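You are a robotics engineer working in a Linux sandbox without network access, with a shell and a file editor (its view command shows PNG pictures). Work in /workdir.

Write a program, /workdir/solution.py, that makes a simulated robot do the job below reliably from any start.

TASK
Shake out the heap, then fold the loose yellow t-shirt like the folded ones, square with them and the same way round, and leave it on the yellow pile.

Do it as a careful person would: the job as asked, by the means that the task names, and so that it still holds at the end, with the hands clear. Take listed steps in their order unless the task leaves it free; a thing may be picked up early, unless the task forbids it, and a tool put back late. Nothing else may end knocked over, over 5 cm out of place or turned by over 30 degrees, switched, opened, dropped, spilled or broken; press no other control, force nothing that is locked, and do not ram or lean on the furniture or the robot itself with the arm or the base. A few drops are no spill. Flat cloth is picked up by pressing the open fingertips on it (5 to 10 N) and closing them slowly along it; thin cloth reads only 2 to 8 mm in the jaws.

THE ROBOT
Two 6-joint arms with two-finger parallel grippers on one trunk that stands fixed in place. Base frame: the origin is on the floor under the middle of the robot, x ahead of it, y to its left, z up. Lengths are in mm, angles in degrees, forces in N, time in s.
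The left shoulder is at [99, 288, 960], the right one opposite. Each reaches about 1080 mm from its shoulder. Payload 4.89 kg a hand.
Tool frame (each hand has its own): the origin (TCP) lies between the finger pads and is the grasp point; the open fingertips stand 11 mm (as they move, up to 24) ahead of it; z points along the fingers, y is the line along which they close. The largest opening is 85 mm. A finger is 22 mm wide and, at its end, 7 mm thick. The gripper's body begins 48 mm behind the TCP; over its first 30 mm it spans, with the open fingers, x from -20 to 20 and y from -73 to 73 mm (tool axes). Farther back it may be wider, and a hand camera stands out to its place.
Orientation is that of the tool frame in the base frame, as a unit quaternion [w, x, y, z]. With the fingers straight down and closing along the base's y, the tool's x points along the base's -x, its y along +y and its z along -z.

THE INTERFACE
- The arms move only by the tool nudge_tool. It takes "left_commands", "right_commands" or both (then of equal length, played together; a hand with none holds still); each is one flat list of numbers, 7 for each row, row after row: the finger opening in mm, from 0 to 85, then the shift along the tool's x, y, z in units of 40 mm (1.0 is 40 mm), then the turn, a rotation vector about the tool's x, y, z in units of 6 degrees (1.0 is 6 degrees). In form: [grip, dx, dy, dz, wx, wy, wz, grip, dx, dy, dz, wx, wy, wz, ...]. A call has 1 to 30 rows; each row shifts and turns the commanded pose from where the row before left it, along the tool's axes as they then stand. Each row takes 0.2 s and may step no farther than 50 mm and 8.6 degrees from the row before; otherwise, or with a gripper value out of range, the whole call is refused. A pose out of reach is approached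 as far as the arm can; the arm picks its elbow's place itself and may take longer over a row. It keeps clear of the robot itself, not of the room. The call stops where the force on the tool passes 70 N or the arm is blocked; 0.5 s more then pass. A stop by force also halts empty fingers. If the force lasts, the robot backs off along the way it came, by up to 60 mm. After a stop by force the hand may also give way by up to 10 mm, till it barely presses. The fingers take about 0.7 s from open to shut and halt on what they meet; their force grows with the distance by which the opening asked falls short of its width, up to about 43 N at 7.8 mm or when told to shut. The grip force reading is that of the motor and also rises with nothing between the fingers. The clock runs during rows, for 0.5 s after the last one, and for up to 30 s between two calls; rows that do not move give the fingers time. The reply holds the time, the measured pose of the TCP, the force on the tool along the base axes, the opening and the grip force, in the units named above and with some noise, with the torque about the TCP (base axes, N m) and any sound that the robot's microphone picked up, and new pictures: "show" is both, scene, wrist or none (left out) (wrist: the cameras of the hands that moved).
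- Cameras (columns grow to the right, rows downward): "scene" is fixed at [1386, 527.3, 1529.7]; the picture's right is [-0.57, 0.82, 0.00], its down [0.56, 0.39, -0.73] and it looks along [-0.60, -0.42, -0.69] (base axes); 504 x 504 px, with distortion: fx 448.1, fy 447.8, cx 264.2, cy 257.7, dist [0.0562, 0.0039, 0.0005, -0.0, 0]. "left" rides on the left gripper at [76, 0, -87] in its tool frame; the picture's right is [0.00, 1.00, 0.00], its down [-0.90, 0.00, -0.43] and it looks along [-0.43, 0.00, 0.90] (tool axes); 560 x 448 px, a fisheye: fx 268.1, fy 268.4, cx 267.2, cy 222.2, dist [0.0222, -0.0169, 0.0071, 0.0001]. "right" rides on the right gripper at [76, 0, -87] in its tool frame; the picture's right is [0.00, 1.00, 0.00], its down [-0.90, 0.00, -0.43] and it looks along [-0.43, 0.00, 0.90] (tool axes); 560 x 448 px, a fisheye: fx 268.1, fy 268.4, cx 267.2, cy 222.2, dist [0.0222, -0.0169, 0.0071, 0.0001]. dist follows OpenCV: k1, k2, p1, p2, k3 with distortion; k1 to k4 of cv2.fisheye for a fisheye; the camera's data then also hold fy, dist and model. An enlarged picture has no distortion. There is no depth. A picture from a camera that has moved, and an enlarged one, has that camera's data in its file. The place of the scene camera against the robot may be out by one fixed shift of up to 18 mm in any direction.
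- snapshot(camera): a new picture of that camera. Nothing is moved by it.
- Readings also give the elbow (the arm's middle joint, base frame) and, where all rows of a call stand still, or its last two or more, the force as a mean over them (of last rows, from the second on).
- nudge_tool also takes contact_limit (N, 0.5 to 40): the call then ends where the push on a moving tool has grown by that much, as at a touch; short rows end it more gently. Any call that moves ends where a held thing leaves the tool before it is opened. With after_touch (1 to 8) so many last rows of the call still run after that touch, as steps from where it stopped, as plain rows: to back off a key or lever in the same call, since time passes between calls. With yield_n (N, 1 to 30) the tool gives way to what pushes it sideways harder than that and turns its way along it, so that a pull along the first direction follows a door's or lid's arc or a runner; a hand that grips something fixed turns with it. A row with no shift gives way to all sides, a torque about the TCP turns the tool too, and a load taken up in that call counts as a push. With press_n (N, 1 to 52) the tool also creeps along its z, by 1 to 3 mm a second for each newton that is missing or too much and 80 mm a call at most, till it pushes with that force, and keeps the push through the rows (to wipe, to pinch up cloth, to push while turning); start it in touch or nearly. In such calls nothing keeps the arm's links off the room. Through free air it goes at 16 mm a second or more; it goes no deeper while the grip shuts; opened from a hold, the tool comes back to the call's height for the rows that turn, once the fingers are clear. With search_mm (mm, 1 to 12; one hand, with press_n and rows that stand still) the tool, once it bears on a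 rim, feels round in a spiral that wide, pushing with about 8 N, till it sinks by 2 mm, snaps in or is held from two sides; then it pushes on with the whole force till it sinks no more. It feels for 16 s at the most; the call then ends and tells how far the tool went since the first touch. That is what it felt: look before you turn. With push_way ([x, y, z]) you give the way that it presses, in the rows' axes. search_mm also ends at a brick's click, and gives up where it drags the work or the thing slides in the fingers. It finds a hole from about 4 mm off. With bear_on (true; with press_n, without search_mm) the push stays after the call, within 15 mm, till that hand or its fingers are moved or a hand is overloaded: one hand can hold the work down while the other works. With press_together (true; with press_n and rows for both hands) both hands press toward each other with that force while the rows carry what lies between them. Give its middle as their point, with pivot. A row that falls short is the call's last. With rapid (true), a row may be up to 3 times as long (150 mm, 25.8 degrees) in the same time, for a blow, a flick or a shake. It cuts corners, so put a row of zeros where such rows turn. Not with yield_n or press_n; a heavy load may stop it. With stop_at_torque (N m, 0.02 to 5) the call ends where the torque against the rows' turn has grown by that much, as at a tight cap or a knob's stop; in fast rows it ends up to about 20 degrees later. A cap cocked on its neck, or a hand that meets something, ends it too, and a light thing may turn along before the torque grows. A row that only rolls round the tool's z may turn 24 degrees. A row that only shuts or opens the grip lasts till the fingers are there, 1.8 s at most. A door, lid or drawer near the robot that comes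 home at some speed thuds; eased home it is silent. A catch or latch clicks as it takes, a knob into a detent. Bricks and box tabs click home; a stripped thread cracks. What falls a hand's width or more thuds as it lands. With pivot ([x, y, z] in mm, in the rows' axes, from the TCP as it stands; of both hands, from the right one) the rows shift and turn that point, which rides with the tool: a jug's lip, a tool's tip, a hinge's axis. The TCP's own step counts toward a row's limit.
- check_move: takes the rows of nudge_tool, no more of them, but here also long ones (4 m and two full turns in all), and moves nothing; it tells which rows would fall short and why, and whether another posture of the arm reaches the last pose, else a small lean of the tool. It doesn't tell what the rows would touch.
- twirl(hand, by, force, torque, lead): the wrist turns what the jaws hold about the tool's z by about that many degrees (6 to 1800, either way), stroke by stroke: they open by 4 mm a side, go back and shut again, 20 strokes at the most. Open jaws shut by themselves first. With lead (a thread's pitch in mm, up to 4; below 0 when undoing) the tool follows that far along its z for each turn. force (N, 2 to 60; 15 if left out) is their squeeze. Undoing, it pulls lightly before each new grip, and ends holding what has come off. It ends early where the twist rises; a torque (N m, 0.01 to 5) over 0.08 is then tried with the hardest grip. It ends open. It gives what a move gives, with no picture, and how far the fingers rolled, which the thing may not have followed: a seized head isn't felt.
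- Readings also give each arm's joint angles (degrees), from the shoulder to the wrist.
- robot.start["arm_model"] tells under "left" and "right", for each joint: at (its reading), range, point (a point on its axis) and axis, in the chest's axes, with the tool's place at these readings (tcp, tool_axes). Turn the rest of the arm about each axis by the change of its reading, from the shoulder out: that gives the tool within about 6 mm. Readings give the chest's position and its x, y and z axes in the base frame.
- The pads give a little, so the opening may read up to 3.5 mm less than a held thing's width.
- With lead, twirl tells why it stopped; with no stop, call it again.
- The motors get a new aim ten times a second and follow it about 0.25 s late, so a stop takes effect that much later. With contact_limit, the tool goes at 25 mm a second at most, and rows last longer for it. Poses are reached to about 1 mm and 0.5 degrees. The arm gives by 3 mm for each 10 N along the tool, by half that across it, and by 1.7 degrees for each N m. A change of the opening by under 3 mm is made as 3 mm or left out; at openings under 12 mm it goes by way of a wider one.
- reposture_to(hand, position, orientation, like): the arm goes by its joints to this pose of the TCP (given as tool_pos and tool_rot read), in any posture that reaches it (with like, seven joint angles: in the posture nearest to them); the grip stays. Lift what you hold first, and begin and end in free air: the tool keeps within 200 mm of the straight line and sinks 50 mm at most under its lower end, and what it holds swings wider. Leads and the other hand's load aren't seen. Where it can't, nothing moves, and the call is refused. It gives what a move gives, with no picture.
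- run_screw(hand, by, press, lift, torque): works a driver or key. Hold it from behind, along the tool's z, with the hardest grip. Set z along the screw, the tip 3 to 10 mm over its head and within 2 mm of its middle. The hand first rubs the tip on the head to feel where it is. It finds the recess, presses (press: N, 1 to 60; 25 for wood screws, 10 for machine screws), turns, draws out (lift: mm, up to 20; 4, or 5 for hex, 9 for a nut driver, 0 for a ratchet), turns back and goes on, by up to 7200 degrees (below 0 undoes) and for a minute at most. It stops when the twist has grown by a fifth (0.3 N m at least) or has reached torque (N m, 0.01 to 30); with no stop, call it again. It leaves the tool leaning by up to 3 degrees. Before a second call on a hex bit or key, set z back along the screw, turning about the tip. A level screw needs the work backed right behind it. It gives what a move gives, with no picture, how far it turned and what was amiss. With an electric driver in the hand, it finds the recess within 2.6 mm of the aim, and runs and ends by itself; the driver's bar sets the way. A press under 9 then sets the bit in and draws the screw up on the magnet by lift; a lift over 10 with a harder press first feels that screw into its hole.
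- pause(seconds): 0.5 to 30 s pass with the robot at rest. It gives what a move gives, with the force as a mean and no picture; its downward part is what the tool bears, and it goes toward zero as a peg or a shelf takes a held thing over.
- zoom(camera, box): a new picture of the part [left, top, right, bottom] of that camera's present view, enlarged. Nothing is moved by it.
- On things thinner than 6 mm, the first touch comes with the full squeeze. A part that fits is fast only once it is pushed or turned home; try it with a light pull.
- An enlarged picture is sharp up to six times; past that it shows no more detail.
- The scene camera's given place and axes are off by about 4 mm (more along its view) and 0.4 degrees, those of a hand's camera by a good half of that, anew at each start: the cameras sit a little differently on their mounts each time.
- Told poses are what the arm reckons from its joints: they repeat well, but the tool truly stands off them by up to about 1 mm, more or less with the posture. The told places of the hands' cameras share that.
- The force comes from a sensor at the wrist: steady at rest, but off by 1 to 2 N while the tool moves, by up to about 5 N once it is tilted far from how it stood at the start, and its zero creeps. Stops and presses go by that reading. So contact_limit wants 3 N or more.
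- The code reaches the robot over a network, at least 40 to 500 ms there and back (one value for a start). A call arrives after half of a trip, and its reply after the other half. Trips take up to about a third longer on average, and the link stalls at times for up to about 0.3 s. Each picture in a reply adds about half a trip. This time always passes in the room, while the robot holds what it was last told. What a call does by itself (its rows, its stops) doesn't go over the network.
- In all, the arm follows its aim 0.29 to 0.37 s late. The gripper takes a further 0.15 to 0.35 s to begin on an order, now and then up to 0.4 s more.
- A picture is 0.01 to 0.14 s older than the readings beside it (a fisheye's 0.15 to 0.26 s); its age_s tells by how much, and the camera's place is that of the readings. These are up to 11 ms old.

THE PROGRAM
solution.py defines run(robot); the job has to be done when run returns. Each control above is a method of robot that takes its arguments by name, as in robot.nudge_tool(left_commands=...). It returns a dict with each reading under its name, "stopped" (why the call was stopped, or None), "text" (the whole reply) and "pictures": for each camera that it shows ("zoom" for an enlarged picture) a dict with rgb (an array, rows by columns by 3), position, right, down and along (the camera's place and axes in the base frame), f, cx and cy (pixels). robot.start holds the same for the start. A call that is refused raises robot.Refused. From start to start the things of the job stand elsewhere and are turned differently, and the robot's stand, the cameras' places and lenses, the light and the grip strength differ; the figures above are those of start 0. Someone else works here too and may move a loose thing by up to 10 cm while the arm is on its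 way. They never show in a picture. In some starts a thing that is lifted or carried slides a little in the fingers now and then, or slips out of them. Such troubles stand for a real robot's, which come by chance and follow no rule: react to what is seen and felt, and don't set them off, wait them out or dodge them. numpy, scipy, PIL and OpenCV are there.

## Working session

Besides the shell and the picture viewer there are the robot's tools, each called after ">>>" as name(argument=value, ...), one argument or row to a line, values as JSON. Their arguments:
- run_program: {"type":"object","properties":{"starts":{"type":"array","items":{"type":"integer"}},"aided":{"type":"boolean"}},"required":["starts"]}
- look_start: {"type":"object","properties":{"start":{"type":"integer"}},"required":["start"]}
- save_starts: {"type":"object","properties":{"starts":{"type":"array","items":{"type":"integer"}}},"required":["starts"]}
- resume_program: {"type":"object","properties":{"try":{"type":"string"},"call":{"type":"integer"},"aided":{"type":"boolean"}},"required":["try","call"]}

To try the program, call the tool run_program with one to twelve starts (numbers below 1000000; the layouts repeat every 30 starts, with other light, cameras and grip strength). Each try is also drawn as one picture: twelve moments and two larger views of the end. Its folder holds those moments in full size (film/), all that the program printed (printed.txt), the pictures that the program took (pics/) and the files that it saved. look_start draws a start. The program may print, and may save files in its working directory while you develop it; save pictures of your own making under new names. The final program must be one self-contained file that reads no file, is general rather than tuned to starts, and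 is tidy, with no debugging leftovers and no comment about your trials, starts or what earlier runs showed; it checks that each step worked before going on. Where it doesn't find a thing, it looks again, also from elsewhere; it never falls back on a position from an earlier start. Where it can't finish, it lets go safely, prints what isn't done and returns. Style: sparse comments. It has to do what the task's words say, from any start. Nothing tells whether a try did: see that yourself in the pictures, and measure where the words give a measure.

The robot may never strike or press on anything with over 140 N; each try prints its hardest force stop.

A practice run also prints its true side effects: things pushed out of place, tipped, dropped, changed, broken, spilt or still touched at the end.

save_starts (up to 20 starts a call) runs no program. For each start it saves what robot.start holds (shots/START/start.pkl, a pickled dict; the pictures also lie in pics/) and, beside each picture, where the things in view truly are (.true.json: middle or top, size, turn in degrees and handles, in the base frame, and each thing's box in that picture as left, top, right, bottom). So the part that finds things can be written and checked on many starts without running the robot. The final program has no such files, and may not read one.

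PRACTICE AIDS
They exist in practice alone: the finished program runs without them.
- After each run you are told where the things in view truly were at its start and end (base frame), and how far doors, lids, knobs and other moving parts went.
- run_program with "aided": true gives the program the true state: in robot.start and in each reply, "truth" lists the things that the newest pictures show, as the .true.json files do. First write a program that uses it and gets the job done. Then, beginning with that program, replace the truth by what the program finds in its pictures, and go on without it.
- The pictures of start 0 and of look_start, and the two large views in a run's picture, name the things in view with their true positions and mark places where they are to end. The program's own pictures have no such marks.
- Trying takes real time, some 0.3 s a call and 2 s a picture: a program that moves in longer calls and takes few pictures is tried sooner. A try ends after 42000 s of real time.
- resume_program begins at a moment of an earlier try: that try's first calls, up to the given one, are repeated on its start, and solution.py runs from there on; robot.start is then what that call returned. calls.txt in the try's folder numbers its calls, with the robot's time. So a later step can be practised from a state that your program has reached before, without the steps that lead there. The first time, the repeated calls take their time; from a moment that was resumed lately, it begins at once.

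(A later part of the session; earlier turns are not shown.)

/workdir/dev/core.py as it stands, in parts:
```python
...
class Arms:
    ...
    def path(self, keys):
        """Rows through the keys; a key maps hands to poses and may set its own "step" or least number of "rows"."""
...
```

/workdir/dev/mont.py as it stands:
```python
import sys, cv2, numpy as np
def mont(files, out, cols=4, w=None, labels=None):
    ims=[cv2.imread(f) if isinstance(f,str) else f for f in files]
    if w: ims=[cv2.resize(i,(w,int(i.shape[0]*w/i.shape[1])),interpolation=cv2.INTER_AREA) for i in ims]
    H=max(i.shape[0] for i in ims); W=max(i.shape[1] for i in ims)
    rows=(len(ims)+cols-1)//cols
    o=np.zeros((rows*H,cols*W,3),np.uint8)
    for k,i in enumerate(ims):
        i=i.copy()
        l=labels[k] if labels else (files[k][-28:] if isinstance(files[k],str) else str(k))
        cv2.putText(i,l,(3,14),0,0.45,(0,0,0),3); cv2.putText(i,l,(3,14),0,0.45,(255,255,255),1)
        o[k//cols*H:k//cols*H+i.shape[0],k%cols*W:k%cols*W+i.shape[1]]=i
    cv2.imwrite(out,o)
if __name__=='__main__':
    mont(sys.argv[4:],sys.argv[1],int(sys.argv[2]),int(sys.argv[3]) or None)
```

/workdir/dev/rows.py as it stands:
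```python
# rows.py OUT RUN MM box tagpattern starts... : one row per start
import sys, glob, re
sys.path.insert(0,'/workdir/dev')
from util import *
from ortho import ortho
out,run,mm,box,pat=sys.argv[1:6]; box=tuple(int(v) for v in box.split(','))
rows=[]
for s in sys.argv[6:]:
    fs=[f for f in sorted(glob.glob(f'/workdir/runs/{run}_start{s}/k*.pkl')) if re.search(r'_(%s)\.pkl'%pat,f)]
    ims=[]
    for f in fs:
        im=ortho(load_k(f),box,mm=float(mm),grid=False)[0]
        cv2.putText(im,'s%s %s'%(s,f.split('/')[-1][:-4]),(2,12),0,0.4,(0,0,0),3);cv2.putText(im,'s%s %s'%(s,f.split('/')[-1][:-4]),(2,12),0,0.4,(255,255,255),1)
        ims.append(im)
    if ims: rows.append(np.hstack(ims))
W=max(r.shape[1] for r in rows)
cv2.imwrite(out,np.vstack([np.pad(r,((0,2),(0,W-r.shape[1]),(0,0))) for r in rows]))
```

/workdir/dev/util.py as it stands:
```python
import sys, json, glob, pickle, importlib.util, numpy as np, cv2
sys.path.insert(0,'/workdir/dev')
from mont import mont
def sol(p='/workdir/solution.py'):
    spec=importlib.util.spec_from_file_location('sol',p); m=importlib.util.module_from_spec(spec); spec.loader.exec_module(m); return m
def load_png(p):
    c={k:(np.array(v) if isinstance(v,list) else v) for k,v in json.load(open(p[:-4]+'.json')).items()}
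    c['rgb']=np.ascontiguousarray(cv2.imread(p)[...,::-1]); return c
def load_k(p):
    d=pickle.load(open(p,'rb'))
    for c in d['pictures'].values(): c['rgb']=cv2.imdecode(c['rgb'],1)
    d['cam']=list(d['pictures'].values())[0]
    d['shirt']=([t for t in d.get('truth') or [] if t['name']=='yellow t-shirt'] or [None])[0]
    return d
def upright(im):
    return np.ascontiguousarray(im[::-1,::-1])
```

>>> run_program(
  starts=[1,2,3,4,5,6,7,8,10,14,15,16],
  aided=true,
)

```text
start 1: the program ran to its end; ended at 152 s after 48 calls; force stops 0; side effects: none; picture: runs/015_start1/film.png
truly, at the start (base frame, mm): yellow pile top [747.0, -98.0, 808.0], turned -82.0 degrees; yellow t-shirt middle [794.0, 331.0, 772.0], its own corners (two of the hem, then the upper outer ends) [[879.0, 346.0, 742.0], [802.0, 327.0, 741.0], [746.0, 429.0, 741.0], [851.0, 257.0, 741.0]], the middle of its top edge [704.0, 358.0, 742.0], 21% lying open; folded yellow t-shirt middle [759.0, -213.0, 777.0], turned -80.0 degrees; folded yellow t-shirt middle [770.0, -201.0, 756.0], turned -83.0 degrees; shirt board middle [763.0, -207.0, 743.0], turned -82.0 degrees
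truly, at the end (base frame, mm): yellow pile top [747.0, -98.0, 808.0], turned -82.0 degrees; yellow t-shirt middle [844.0, 197.0, 747.0], its own corners (two of the hem, then the upper outer ends) [[651.0, 41.0, 744.0], [643.0, 347.0, 749.0], [930.0, 434.0, 757.0], [954.0, 25.0, 774.0]], the middle of its top edge [893.0, 177.0, 747.0], 69% lying open; folded yellow t-shirt middle [759.0, -213.0, 777.0], turned -80.0 degrees; folded yellow t-shirt middle [770.0, -201.0, 756.0], turned -83.0 degrees; shirt board middle [763.0, -207.0, 743.0], turned -82.0 degrees
not done: the shirt would not lie flat

start 2: the program ran to its end; ended at 140 s after 47 calls; force stops 0; side effects: none; picture: runs/015_start2/film.png
truly, at the start (base frame, mm): yellow pile top [826.0, -170.0, 808.0], turned -104.0 degrees; yellow t-shirt middle [794.0, 331.0, 772.0], its own corners (two of the hem, then the upper outer ends) [[879.0, 346.0, 742.0], [802.0, 327.0, 741.0], [746.0, 429.0, 741.0], [851.0, 257.0, 741.0]], the middle of its top edge [704.0, 358.0, 742.0], 21% lying open; folded yellow t-shirt middle [793.0, -280.0, 777.0], turned -103.0 degrees; folded yellow t-shirt middle [803.0, -280.0, 756.0], turned -106.0 degrees; shirt board middle [799.0, -276.0, 743.0], turned -104.0 degrees
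truly, at the end (base frame, mm): yellow pile top [826.0, -170.0, 808.0], turned -104.0 degrees; yellow t-shirt middle [839.0, 236.0, 745.0], its own corners (two of the hem, then the upper outer ends) [[805.0, 197.0, 742.0], [925.0, -20.0, 746.0], [637.0, 124.0, 748.0], [946.0, 485.0, 749.0]], the middle of its top edge [715.0, 366.0, 742.0], 72% lying open; folded yellow t-shirt middle [793.0, -280.0, 777.0], turned -103.0 degrees; folded yellow t-shirt middle [803.0, -280.0, 756.0], turned -106.0 degrees; shirt board middle [799.0, -276.0, 743.0], turned -104.0 degrees
not done: the shirt would not lie flat

start 3: the program ran to its end; ended at 144 s after 47 calls; force stops 0; side effects: none; picture: runs/015_start3/film.png
truly, at the start (base frame, mm): yellow pile top [822.0, -82.0, 808.0], turned -99.0 degrees; yellow t-shirt middle [792.0, 354.0, 772.0], its own corners (two of the hem, then the upper outer ends) [[802.0, 397.0, 741.0], [821.0, 348.0, 742.0], [804.0, 241.0, 741.0], [738.0, 392.0, 741.0]], the middle of its top edge [790.0, 319.0, 783.0], 20% lying open
truly, at the end (base frame, mm): yellow pile top [822.0, -82.0, 808.0], turned -99.0 degrees; yellow t-shirt middle [882.0, 285.0, 751.0], its own corners (two of the hem, then the upper outer ends) [[905.0, 8.0, 749.0], [722.0, 200.0, 747.0], [883.0, 489.0, 746.0], [783.0, 264.0, 741.0]], the middle of its top edge [922.0, 452.0, 770.0], 38% lying open; folded yellow t-shirt middle [799.0, -194.0, 777.0], turned -98.0 degrees; folded yellow t-shirt middle [809.0, -198.0, 756.0], turned -100.0 degrees; shirt board middle [805.0, -190.0, 743.0], turned -99.0 degrees
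not done: the shirt would not lie flat

start 4: the program ran to its end; ended at 180 s after 60 calls; force stops 0; side effects: none; picture: runs/015_start4/film.png
truly, at the start (base frame, mm): yellow pile top [743.0, -160.0, 808.0], turned -83.0 degrees; yellow t-shirt middle [796.0, 349.0, 772.0], its own corners (two of the hem, then the upper outer ends) [[711.0, 334.0, 742.0], [788.0, 353.0, 741.0], [844.0, 251.0, 741.0], [739.0, 423.0, 741.0]], the middle of its top edge [886.0, 322.0, 742.0], 20% lying open; folded yellow t-shirt middle [752.0, -274.0, 777.0], turned -82.0 degrees
truly, at the end (base frame, mm): yellow pile top [743.0, -160.0, 808.0], turned -83.0 degrees; yellow t-shirt middle [626.0, 155.0, 684.0], its own corners (two of the hem, then the upper outer ends) [[610.0, 187.0, 490.0], [609.0, 119.0, 492.0], [674.0, 84.0, 746.0], [668.0, 239.0, 741.0]], the middle of its top edge [759.0, 162.0, 743.0], 23% lying open; folded yellow t-shirt middle [753.0, -274.0, 777.0], turned -82.0 degrees; folded yellow t-shirt middle [764.0, -264.0, 756.0], turned -84.0 degrees; shirt board middle [757.0, -269.0, 743.0], turned -83.0 degrees

start 5: the program ran to its end; ended at 155 s after 50 calls; force stops 0; side effects: none; picture: runs/015_start5/film.png
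truly, at the start (base frame, mm): yellow pile top [818.0, -157.0, 808.0], turned -109.0 degrees; yellow t-shirt middle [794.0, 331.0, 772.0], its own corners (two of the hem, then the upper outer ends) [[879.0, 346.0, 742.0], [802.0, 327.0, 741.0], [746.0, 429.0, 741.0], [851.0, 257.0, 741.0]], the middle of its top edge [704.0, 358.0, 742.0], 21% lying open; folded yellow t-shirt middle [776.0, -264.0, 777.0], turned -108.0 degrees; folded yellow t-shirt middle [785.0, -263.0, 756.0], turned -110.0 degrees
truly, at the end (base frame, mm): yellow pile top [818.0, -157.0, 808.0], turned -109.0 degrees; yellow t-shirt middle [772.0, -254.0, 806.0], its own corners (two of the hem, then the upper outer ends) [[840.0, -261.0, 789.0], [773.0, -165.0, 783.0], [767.0, -330.0, 788.0], [819.0, -203.0, 810.0]], the middle of its top edge [880.0, -297.0, 789.0], 28% lying open; folded yellow t-shirt middle [779.0, -266.0, 777.0], turned -107.0 degrees; folded yellow t-shirt middle [786.0, -263.0, 756.0], turned -110.0 degrees; shirt board middle [782.0, -262.0, 743.0], turned -109.0 degrees

start 6: the program ran to its end; ended at 225 s after 75 calls; force stops 0; side effects: none; picture: runs/015_start6/film.png
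truly, at the start (base frame, mm): yellow pile top [800.0, -196.0, 808.0], turned -75.0 degrees; yellow t-shirt middle [798.0, 326.0, 772.0], its own corners (two of the hem, then the upper outer ends) [[788.0, 283.0, 741.0], [769.0, 332.0, 742.0], [786.0, 439.0, 741.0], [852.0, 288.0, 741.0]], the middle of its top edge [800.0, 361.0, 783.0], 19% lying open; folded yellow t-shirt middle [825.0, -308.0, 777.0], turned -74.0 degrees
truly, at the end (base frame, mm): yellow pile top [800.0, -196.0, 808.0], turned -75.0 degrees; yellow t-shirt middle [767.0, -207.0, 776.0], its own corners (two of the hem, then the upper outer ends) [[821.0, -121.0, 793.0], [904.0, -86.0, 767.0], [707.0, -111.0, 766.0], [688.0, -359.0, 750.0]], the middle of its top edge [707.0, -259.0, 790.0], 34% lying open; folded yellow t-shirt middle [825.0, -308.0, 777.0], turned -74.0 degrees; folded yellow t-shirt middle [834.0, -297.0, 756.0], turned -76.0 degrees; shirt board middle [828.0, -302.0, 743.0], turned -75.0 degrees

start 7: the program ran to its end; ended at 179 s after 62 calls; force stops 0; side effects: none; picture: runs/015_start7/film.png
truly, at the start (base frame, mm): yellow pile top [777.0, -160.0, 808.0], turned -64.0 degrees; yellow t-shirt middle [794.0, 331.0, 772.0], its own corners (two of the hem, then the upper outer ends) [[879.0, 346.0, 742.0], [802.0, 327.0, 741.0], [746.0, 429.0, 741.0], [851.0, 257.0, 741.0]], the middle of its top edge [704.0, 358.0, 742.0], 21% lying open; folded yellow t-shirt middle [822.0, -266.0, 777.0], turned -63.0 degrees; folded yellow t-shirt middle [829.0, -261.0, 756.0], turned -65.0 degrees; shirt board middle [825.0, -259.0, 743.0], turned -64.0 degrees
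truly, at the end (base frame, mm): yellow pile top [777.0, -160.0, 808.0], turned -64.0 degrees; yellow t-shirt middle [805.0, -273.0, 811.0], its own corners (two of the hem, then the upper outer ends) [[837.0, -240.0, 807.0], [855.0, -260.0, 793.0], [828.0, -287.0, 788.0], [818.0, -224.0, 806.0]], the middle of its top edge [920.0, -215.0, 792.0], 24% lying open; folded yellow t-shirt middle [798.0, -278.0, 777.0], turned -63.0 degrees; folded yellow t-shirt middle [805.0, -273.0, 756.0], turned -65.0 degrees; shirt board middle [825.0, -259.0, 743.0], turned -64.0 degrees

start 8: the program ran to its end; ended at 182 s after 62 calls; force stops 0; side effects: club tee on the floor; picture: runs/015_start8/film.png
truly, at the start (base frame, mm): yellow pile top [745.0, -111.0, 808.0], turned -58.0 degrees; yellow t-shirt middle [794.0, 331.0, 772.0], its own corners (two of the hem, then the upper outer ends) [[879.0, 346.0, 742.0], [802.0, 327.0, 741.0], [746.0, 429.0, 741.0], [851.0, 257.0, 741.0]], the middle of its top edge [704.0, 359.0, 742.0], 21% lying open; folded yellow t-shirt middle [801.0, -211.0, 777.0], turned -57.0 degrees; folded yellow t-shirt middle [806.0, -206.0, 756.0], turned -60.0 degrees; shirt board middle [803.0, -204.0, 743.0], turned -58.0 degrees
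truly, at the end (base frame, mm): yellow pile top [745.0, -111.0, 808.0], turned -58.0 degrees; yellow t-shirt middle [592.0, 144.0, 29.0], its own corners (two of the hem, then the upper outer ends) [[605.0, 142.0, 2.0], [641.0, 142.0, 2.0], [661.0, 117.0, 25.0], [678.0, 179.0, 1.0]], the middle of its top edge [624.0, 136.0, 38.0], 17% lying open; folded yellow t-shirt middle [801.0, -211.0, 777.0], turned -57.0 degrees; folded yellow t-shirt middle [806.0, -206.0, 756.0], turned -60.0 degrees; shirt board middle [803.0, -204.0, 743.0], turned -58.0 degrees
not done: the shirt is not in view

start 10: the program ran to its end; ended at 144 s after 50 calls; force stops 0; side effects: none; picture: runs/015_start10/film.png
truly, at the start (base frame, mm): yellow pile top [865.0, -150.0, 808.0], turned -112.0 degrees; yellow t-shirt middle [794.0, 331.0, 772.0], its own corners (two of the hem, then the upper outer ends) [[879.0, 346.0, 742.0], [802.0, 327.0, 741.0], [746.0, 429.0, 741.0], [851.0, 257.0, 741.0]], the middle of its top edge [704.0, 358.0, 742.0], 21% lying open; folded yellow t-shirt middle [818.0, -254.0, 777.0], turned -110.0 degrees; folded yellow t-shirt middle [827.0, -251.0, 756.0], turned -113.0 degrees
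truly, at the end (base frame, mm): yellow pile top [865.0, -150.0, 808.0], turned -112.0 degrees; yellow t-shirt middle [681.0, 220.0, 728.0], its own corners (two of the hem, then the upper outer ends) [[913.0, 342.0, 746.0], [855.0, 30.0, 754.0], [589.0, 11.0, 657.0], [600.0, 410.0, 741.0]], the middle of its top edge [588.0, 267.0, 625.0], 70% lying open; folded yellow t-shirt middle [818.0, -254.0, 777.0], turned -110.0 degrees; folded yellow t-shirt middle [827.0, -251.0, 756.0], turned -113.0 degrees; shirt board middle [825.0, -252.0, 743.0], turned -112.0 degrees
not done: the shirt would not lie flat

start 14: the program ran to its end; ended at 145 s after 50 calls; force stops 0; side effects: none; picture: runs/015_start14/film.png
truly, at the start (base frame, mm): yellow pile top [789.0, -183.0, 808.0], turned -93.0 degrees; yellow t-shirt middle [792.0, 354.0, 772.0], its own corners (two of the hem, then the upper outer ends) [[802.0, 397.0, 741.0], [821.0, 348.0, 742.0], [804.0, 241.0, 741.0], [738.0, 392.0, 741.0]], the middle of its top edge [790.0, 319.0, 783.0], 20% lying open; folded yellow t-shirt middle [779.0, -298.0, 777.0], turned -92.0 degrees; folded yellow t-shirt middle [789.0, -296.0, 756.0], turned -94.0 degrees; shirt board middle [784.0, -293.0, 743.0], turned -93.0 degrees
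truly, at the end (base frame, mm): yellow pile top [789.0, -183.0, 808.0], turned -93.0 degrees; yellow t-shirt middle [766.0, -280.0, 803.0], its own corners (two of the hem, then the upper outer ends) [[830.0, -242.0, 789.0], [704.0, -180.0, 755.0], [775.0, -360.0, 788.0], [834.0, -271.0, 797.0]], the middle of its top edge [890.0, -293.0, 789.0], 30% lying open; folded yellow t-shirt middle [779.0, -298.0, 777.0], turned -92.0 degrees; folded yellow t-shirt middle [789.0, -296.0, 756.0], turned -94.0 degrees; shirt board middle [784.0, -293.0, 743.0], turned -93.0 degrees

start 15: the program ran to its end; ended at 151 s after 54 calls; force stops 0; side effects: none; picture: runs/015_start15/film.png
truly, at the start (base frame, mm): yellow pile top [747.0, -135.0, 808.0], turned -58.0 degrees; yellow t-shirt middle [794.0, 331.0, 772.0], its own corners (two of the hem, then the upper outer ends) [[879.0, 346.0, 742.0], [802.0, 327.0, 741.0], [746.0, 429.0, 741.0], [851.0, 257.0, 741.0]], the middle of its top edge [704.0, 358.0, 742.0], 21% lying open; folded yellow t-shirt middle [803.0, -235.0, 777.0], turned -57.0 degrees; folded yellow t-shirt middle [808.0, -230.0, 756.0], turned -60.0 degrees; shirt board middle [805.0, -228.0, 743.0], turned -58.0 degrees
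truly, at the end (base frame, mm): yellow pile top [747.0, -135.0, 808.0], turned -58.0 degrees; yellow t-shirt middle [794.0, -229.0, 801.0], its own corners (two of the hem, then the upper outer ends) [[845.0, -169.0, 800.0], [876.0, -208.0, 796.0], [840.0, -253.0, 803.0], [791.0, -165.0, 798.0]], the middle of its top edge [897.0, -169.0, 789.0], 28% lying open; folded yellow t-shirt middle [803.0, -235.0, 777.0], turned -57.0 degrees; folded yellow t-shirt middle [808.0, -230.0, 756.0], turned -60.0 degrees; shirt board middle [805.0, -228.0, 743.0], turned -58.0 degrees

start 16: the program ran to its end; ended at 269 s after 87 calls; force stops 0; side effects: none; picture: runs/015_start16/film.png
truly, at the start (base frame, mm): yellow pile top [784.0, -146.0, 808.0], turned -75.0 degrees; yellow t-shirt middle [792.0, 354.0, 772.0], its own corners (two of the hem, then the upper outer ends) [[802.0, 397.0, 741.0], [821.0, 348.0, 742.0], [804.0, 241.0, 741.0], [738.0, 392.0, 741.0]], the middle of its top edge [790.0, 319.0, 783.0], 20% lying open; folded yellow t-shirt middle [809.0, -258.0, 777.0], turned -74.0 degrees; folded yellow t-shirt middle [818.0, -246.0, 756.0], turned -76.0 degrees; shirt board middle [812.0, -252.0, 743.0], turned -75.0 degrees
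truly, at the end (base frame, mm): yellow pile top [784.0, -146.0, 808.0], turned -75.0 degrees; yellow t-shirt middle [705.0, -203.0, 773.0], its own corners (two of the hem, then the upper outer ends) [[584.0, -199.0, 635.0], [641.0, -267.0, 741.0], [694.0, -245.0, 804.0], [739.0, -10.0, 747.0]], the middle of its top edge [832.0, -216.0, 789.0], 40% lying open; folded yellow t-shirt middle [809.0, -258.0, 777.0], turned -74.0 degrees; folded yellow t-shirt middle [818.0, -246.0, 756.0], turned -76.0 degrees; shirt board middle [812.0, -252.0, 743.0], turned -75.0 degrees
```

```bash
cd /workdir; python dev/rows.py view/a.png 015 4.2 520,1100,-160,560 'spread|side|half|strip|again' 1 2 3 4 5 6; python dev/rows.py view/b.png 015 4.2 520,1100,-160,560 'spread|side|half|strip|again' 7 8 10 14 15 16; python -c "
import cv2
for f in 'ab': print(cv2.imread(f'/workdir/view/{f}.png').shape)"; for s in 1 2 3 4 5 6 7 8 10 14 15 16; do echo "s$s $(grep variant runs/015_start$s/log.txt) $(grep -E '^(step|slide|EMPTY)' runs/015_start$s/log.txt | awk '{print $1=="step"?$2:$1}' | tr '\n' ' ')"; done
```

```text
(846, 2064, 3)
(846, 2408, 3)
s1 variant {'lay': 'B', 'hem': (18, 48), 'shake': 1, 'flap': (14, 44, 85), 'stack': 'fold', 'more': 0} trail ends hem pull trail ends sleeves 
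s2 variant {'lay': 'A', 'hem': (18, 48), 'shake': 0, 'flap': (24, 60, 54), 'stack': 'collar', 'more': 0} trail ends hem pull pull trail ends 
s3 variant {'lay': 'B', 'hem': (18, 48), 'shake': 0, 'flap': (24, 60, 54), 'stack': 'fold', 'more': 0} trail ends hem pull pull trail ends 
s4 variant {'lay': 'C', 'hem': (18, 48), 'shake': 0, 'flap': (14, 44, 85), 'stack': 'fold', 'more': 0} trail ends hem slide slide slide EMPTY 
s5 variant {'lay': 'C', 'hem': (10, 36), 'shake': 1, 'flap': (7, 36, 105), 'stack': 'collar', 'more': 0} trail ends hem slide 
s6 variant {'lay': 'A', 'hem': (18, 48), 'shake': 1, 'flap': (14, 44, 85), 'stack': 'fold', 'more': 0} trail ends sleeves hem pull slide EMPTY slide 
s7 variant {'lay': 'B', 'hem': (10, 36), 'shake': 0, 'flap': (7, 36, 105), 'stack': 'fold', 'more': 0} trail ends sleeves hem pull 
s8 variant {'lay': 'C', 'hem': (18, 48), 'shake': 1, 'flap': (24, 60, 54), 'stack': 'fold', 'more': 0} trail ends hem pull slide slide slide 
s10 variant {'lay': 'A', 'hem': (10, 36), 'shake': 0, 'flap': (7, 36, 105), 'stack': 'collar', 'more': 0} trail ends hem sleeves hem pull pull 
s14 variant {'lay': 'B', 'hem': (18, 48), 'shake': 1, 'flap': (14, 44, 85), 'stack': 'collar', 'more': 0} trail ends hem slide 
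s15 variant {'lay': 'C', 'hem': (18, 48), 'shake': 0, 'flap': (14, 44, 85), 'stack': 'collar', 'more': 0} trail ends hem slide slide 
s16 variant {'lay': 'C', 'hem': (10, 36), 'shake': 0, 'flap': (24, 60, 54), 'stack': 'fold', 'more': 0} trail ends trail ends sleeves hem pull slide slide slide 
```

View /workdir/view/a.png

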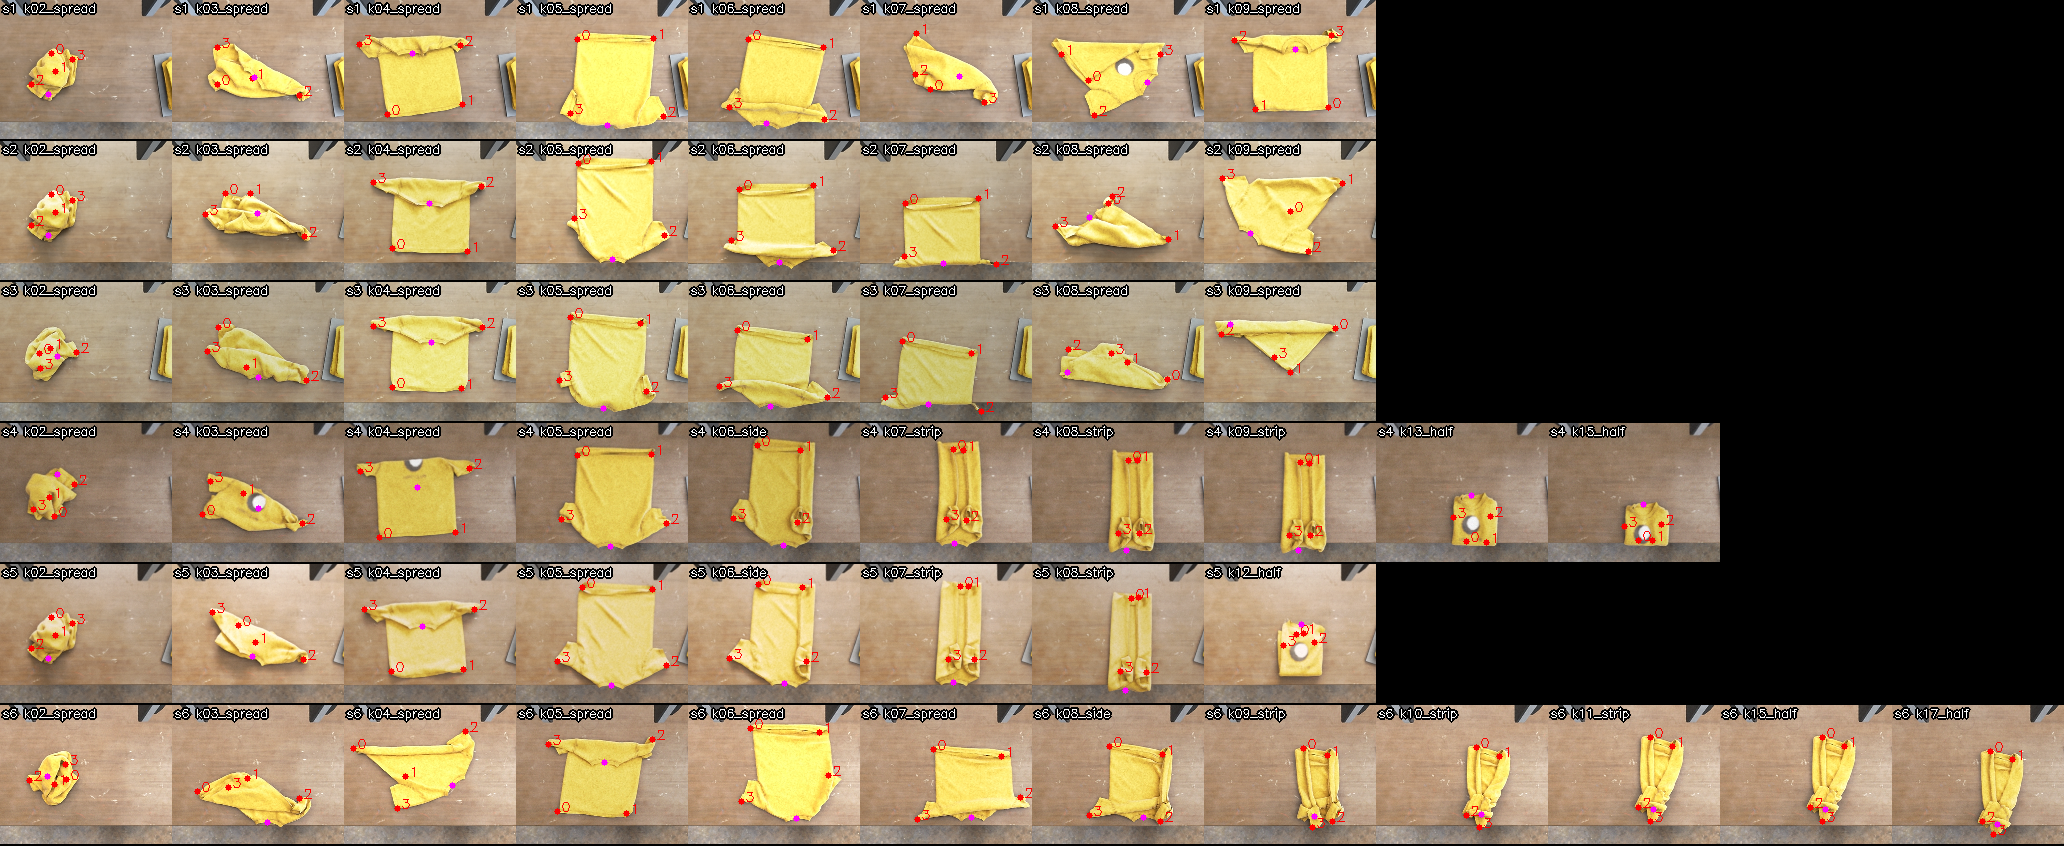

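View /workdir/view/b.png

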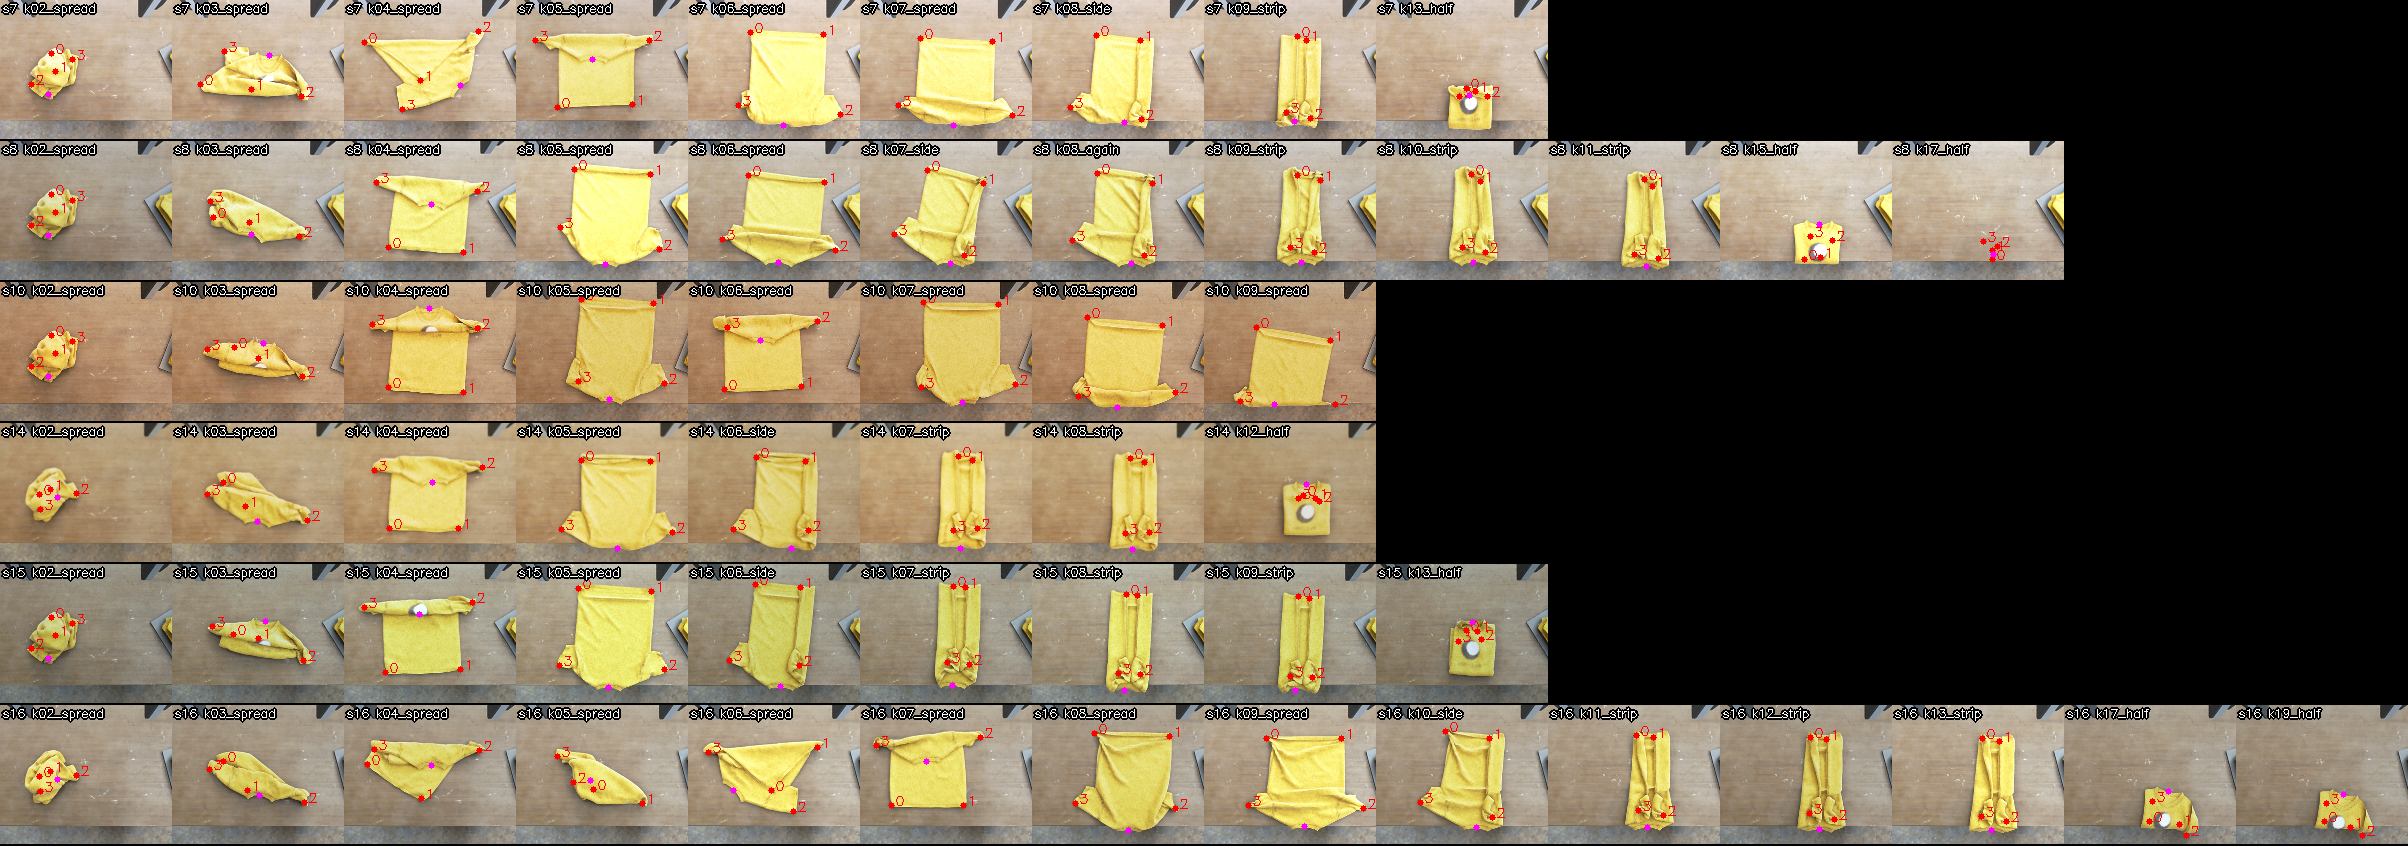

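```bash
cd /workdir; ls runs/015_start5 runs/015_start7; python dev/ortho.py view/a.png 4 1.3 540,1050,-110,430 runs/015_start5/k05_spread.pkl runs/015_start5/k06_side.pkl runs/015_start5/k08_strip.pkl runs/015_start5/k12_half.pkl runs/015_start14/k05_spread.pkl runs/015_start14/k06_side.pkl runs/015_start14/k08_strip.pkl runs/015_start14/k12_half.pkl runs/015_start15/k05_spread.pkl runs/015_start15/k06_side.pkl runs/015_start15/k09_strip.pkl runs/015_start15/k13_half.pkl
python - <<'EOF'
import sys; sys.path.insert(0,'/workdir/dev')
from util import *
ims=[];labs=[]
for s in (5,14,15,7):
    for t in ('clamp_scene','half_scene','carry_scene','end','end_scene'):
        f=sorted(glob.glob(f'/workdir/runs/015_start{s}/k*_{t}.pkl'))[0]
        im=load_k(f)['cam']['rgb'][...,::-1]
        ims.append(cv2.resize(im,(400,300))); labs.append(f's{s} {t}')
mont(ims,'view/b.png',5,None,labs)
EOF
for s in 4 5 7 14 15; do echo == $s; grep -E "^(fit|strip|packet|clamp|slide|pile|deep|plan)" runs/015_start$s/log.txt | tail -n +5 | cut -c1-170; done
```

```text
runs/015_start5:
calls.txt
film
film.png
k01_pile.pkl
k02_spread.pkl
k03_spread.pkl
k04_spread.pkl
k05_spread.pkl
k06_side.pkl
k07_strip.pkl
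k08_strip.pkl
k09_clamp_scene.pkl
k10_half_scene.pkl
k11_pile.pkl
k12_half.pkl
k13_carry_scene.pkl
k14_end.pkl
k15_end_scene.pkl
log.txt
pics
printed.txt
solution.py

runs/015_start7:
calls.txt
film
film.png
k01_pile.pkl
k02_spread.pkl
k03_spread.pkl
k04_spread.pkl
k05_spread.pkl
k06_spread.pkl
k07_spread.pkl
k08_side.pkl
k09_strip.pkl
k10_clamp_scene.pkl
k11_half_scene.pkl
k12_pile.pkl
k13_half.pkl
k14_clamp_scene.pkl
k15_carry_scene.pkl
k16_end.pkl
k17_end_scene.pkl
log.txt
pics
printed.txt
solution.py
== 4
fit [999.0, 144.0] 178.03 758.86 0.93 284.0 sleeves [244.5, 227.7] print 0.0 last hem
plan (314, 229) 28 16.58
fit [1025.2, 126.2] 177.69 396.31 0.76 2236.0 hem 0.88 [100, 99, 98, 99, 101]
plan (302, 231) 20 69.34
strip [1020.8, 143.8] 180.21 85.02 94.27 out [0.5, -92.2] 8.03 short 53.82
slide [1020.8, 143.8] 180.21 [967.0, 143.6] 180.21
strip [978.4, 138.5] 179.07 84.09 90.58 out [340.8, 98.0] 7.99 short 11.41
slide [978.4, 138.5] 179.07 [967.0, 138.7] 179.07
strip [968.6, 138.2] 178.95 84.1 92.38 out [338.9, 96.4] 4.81 short 1.67
clamp 385.08 76.87
pile [753.7, -277.4] 8.65 770.11 0.98 172.0
packet [589.1, 149.4] -1.97 length 212.09 width 179.35 182.88 out 3.8
slide [378.3, 156.7] -1.97 [342.1, 157.9] -1.97
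pile [753.0, -277.8] 8.64 755.55 0.98 312.0
packet [571.5, 164.9] -20.73 length 198.18 width 183.05 81.62 out 68.92
deep 12.27
pile [754.6, -277.6] 8.68 766.29 0.99 432.0
== 5
fit [1020.3, 139.4] 179.43 755.85 0.94 656.0 sleeves [226.7, 251.5] print 0.0 last hem
plan (314, 229) 36 20.14
fit [1024.9, 121.2] 176.7 623.3 0.75 652.0 hem 0.27 [96, 96, 97, 95, 94]
plan (302, 231) 20 68.25
strip [1022.7, 135.1] 177.42 85.01 88.65 out [174.9, 89.0] 2.47 short 56.13
slide [1022.7, 135.1] 177.42 [966.6, 137.6] 177.42
strip [975.9, 142.0] 178.44 80.83 87.76 out [350.5, -90.5] 3.14 short 9.09
clamp 393.06 72.16
pile [777.8, -266.9] 343.29 735.02 0.95 28.0
packet [632.1, 158.8] -0.14 length 221.84 width 176.24 188.16 out 8.26
pile [783.8, -265.4] 341.37 224.29 1.0 7148.0
== 7
fit [656.0, 216.8] 1.58 567.48 0.67 1156.0 sleeves [259.3, 236.9] print 0.0 last sleeves
fit [968.2, 135.8] 175.09 604.73 0.91 992.0 sleeves [254.2, 192.5] print 0.0 last hem
fit [940.3, 152.0] 177.34 727.69 0.94 652.0 sleeves [256.6, 240.3] print 0.0 last hem
plan (314, 229) 20 65.16
fit [949.7, 130.4] 175.55 504.16 0.72 340.0 hem 0.72 [84, 85, 86, 86, 82]
plan (302, 231) 20 29.96
strip [947.9, 152.9] 177.42 85.53 86.31 out [244.0, 90.0] 3.98 short -18.79
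clamp 366.39 70.36
pile [819.8, -265.5] 27.11 708.86 0.94 0.0
packet [562.6, 169.2] -1.74 length 176.77 width 174.7 178.71 out 4.78
deep 20.39
pile [798.6, -275.6] 27.24 433.02 0.97 4420.0
== 14
fit [968.2, 126.9] 179.51 598.5 0.93 316.0 sleeves [241.6, 244.5] print 0.0 last hem
plan (314, 229) 20 36.49
fit [973.5, 107.5] 177.36 590.06 0.74 148.0 hem 0.44 [89, 95, 95, 98, 100]
plan (302, 231) 20 22.82
strip [982.0, 128.7] 179.25 88.81 96.84 out [363.3, -100.6] 3.91 short 15.0
slide [982.0, 128.7] 179.25 [967.0, 128.9] 179.25
strip [972.2, 129.5] 179.5 87.02 96.13 out [361.1, -101.4] 5.49 short 5.23
clamp 387.94 80.67
pile [779.3, -299.0] -1.44 766.65 0.96 20.0
packet [632.1, 130.6] 0.46 length 214.29 width 184.83 192.59 out 2.08
pile [806.6, -292.8] 89.63 137.84 0.98 11040.0
== 15
fit [1010.3, 136.0] 175.25 672.63 0.94 976.0 sleeves [244.1, 228.1] print 0.0 last hem
plan (314, 229) 28 15.98
fit [1014.3, 123.6] 176.89 375.77 0.73 2140.0 hem -0.75 [96, 94, 89, 82, 81]
plan (302, 231) 20 44.7
strip [1013.2, 140.3] 177.45 88.09 89.39 out [1.3, -91.8] 3.79 short 46.61
slide [1013.2, 140.3] 177.45 [966.6, 142.3] 177.45
strip [978.7, 142.7] 177.16 88.06 88.15 out [371.6, -91.0] 2.87 short 12.13
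slide [978.7, 142.7] 177.16 [966.5, 143.3] 177.16
strip [968.2, 142.0] 176.96 88.37 88.23 out [191.7, 90.3] 1.96 short 1.77
clamp 387.61 72.22
pile [800.0, -233.7] 33.01 768.78 0.96 20.0
packet [634.3, 163.0] -2.51 length 225.61 width 185.28 185.69 out 2.55
pile [784.2, -243.1] 301.85 264.16 0.96 9488.0
```

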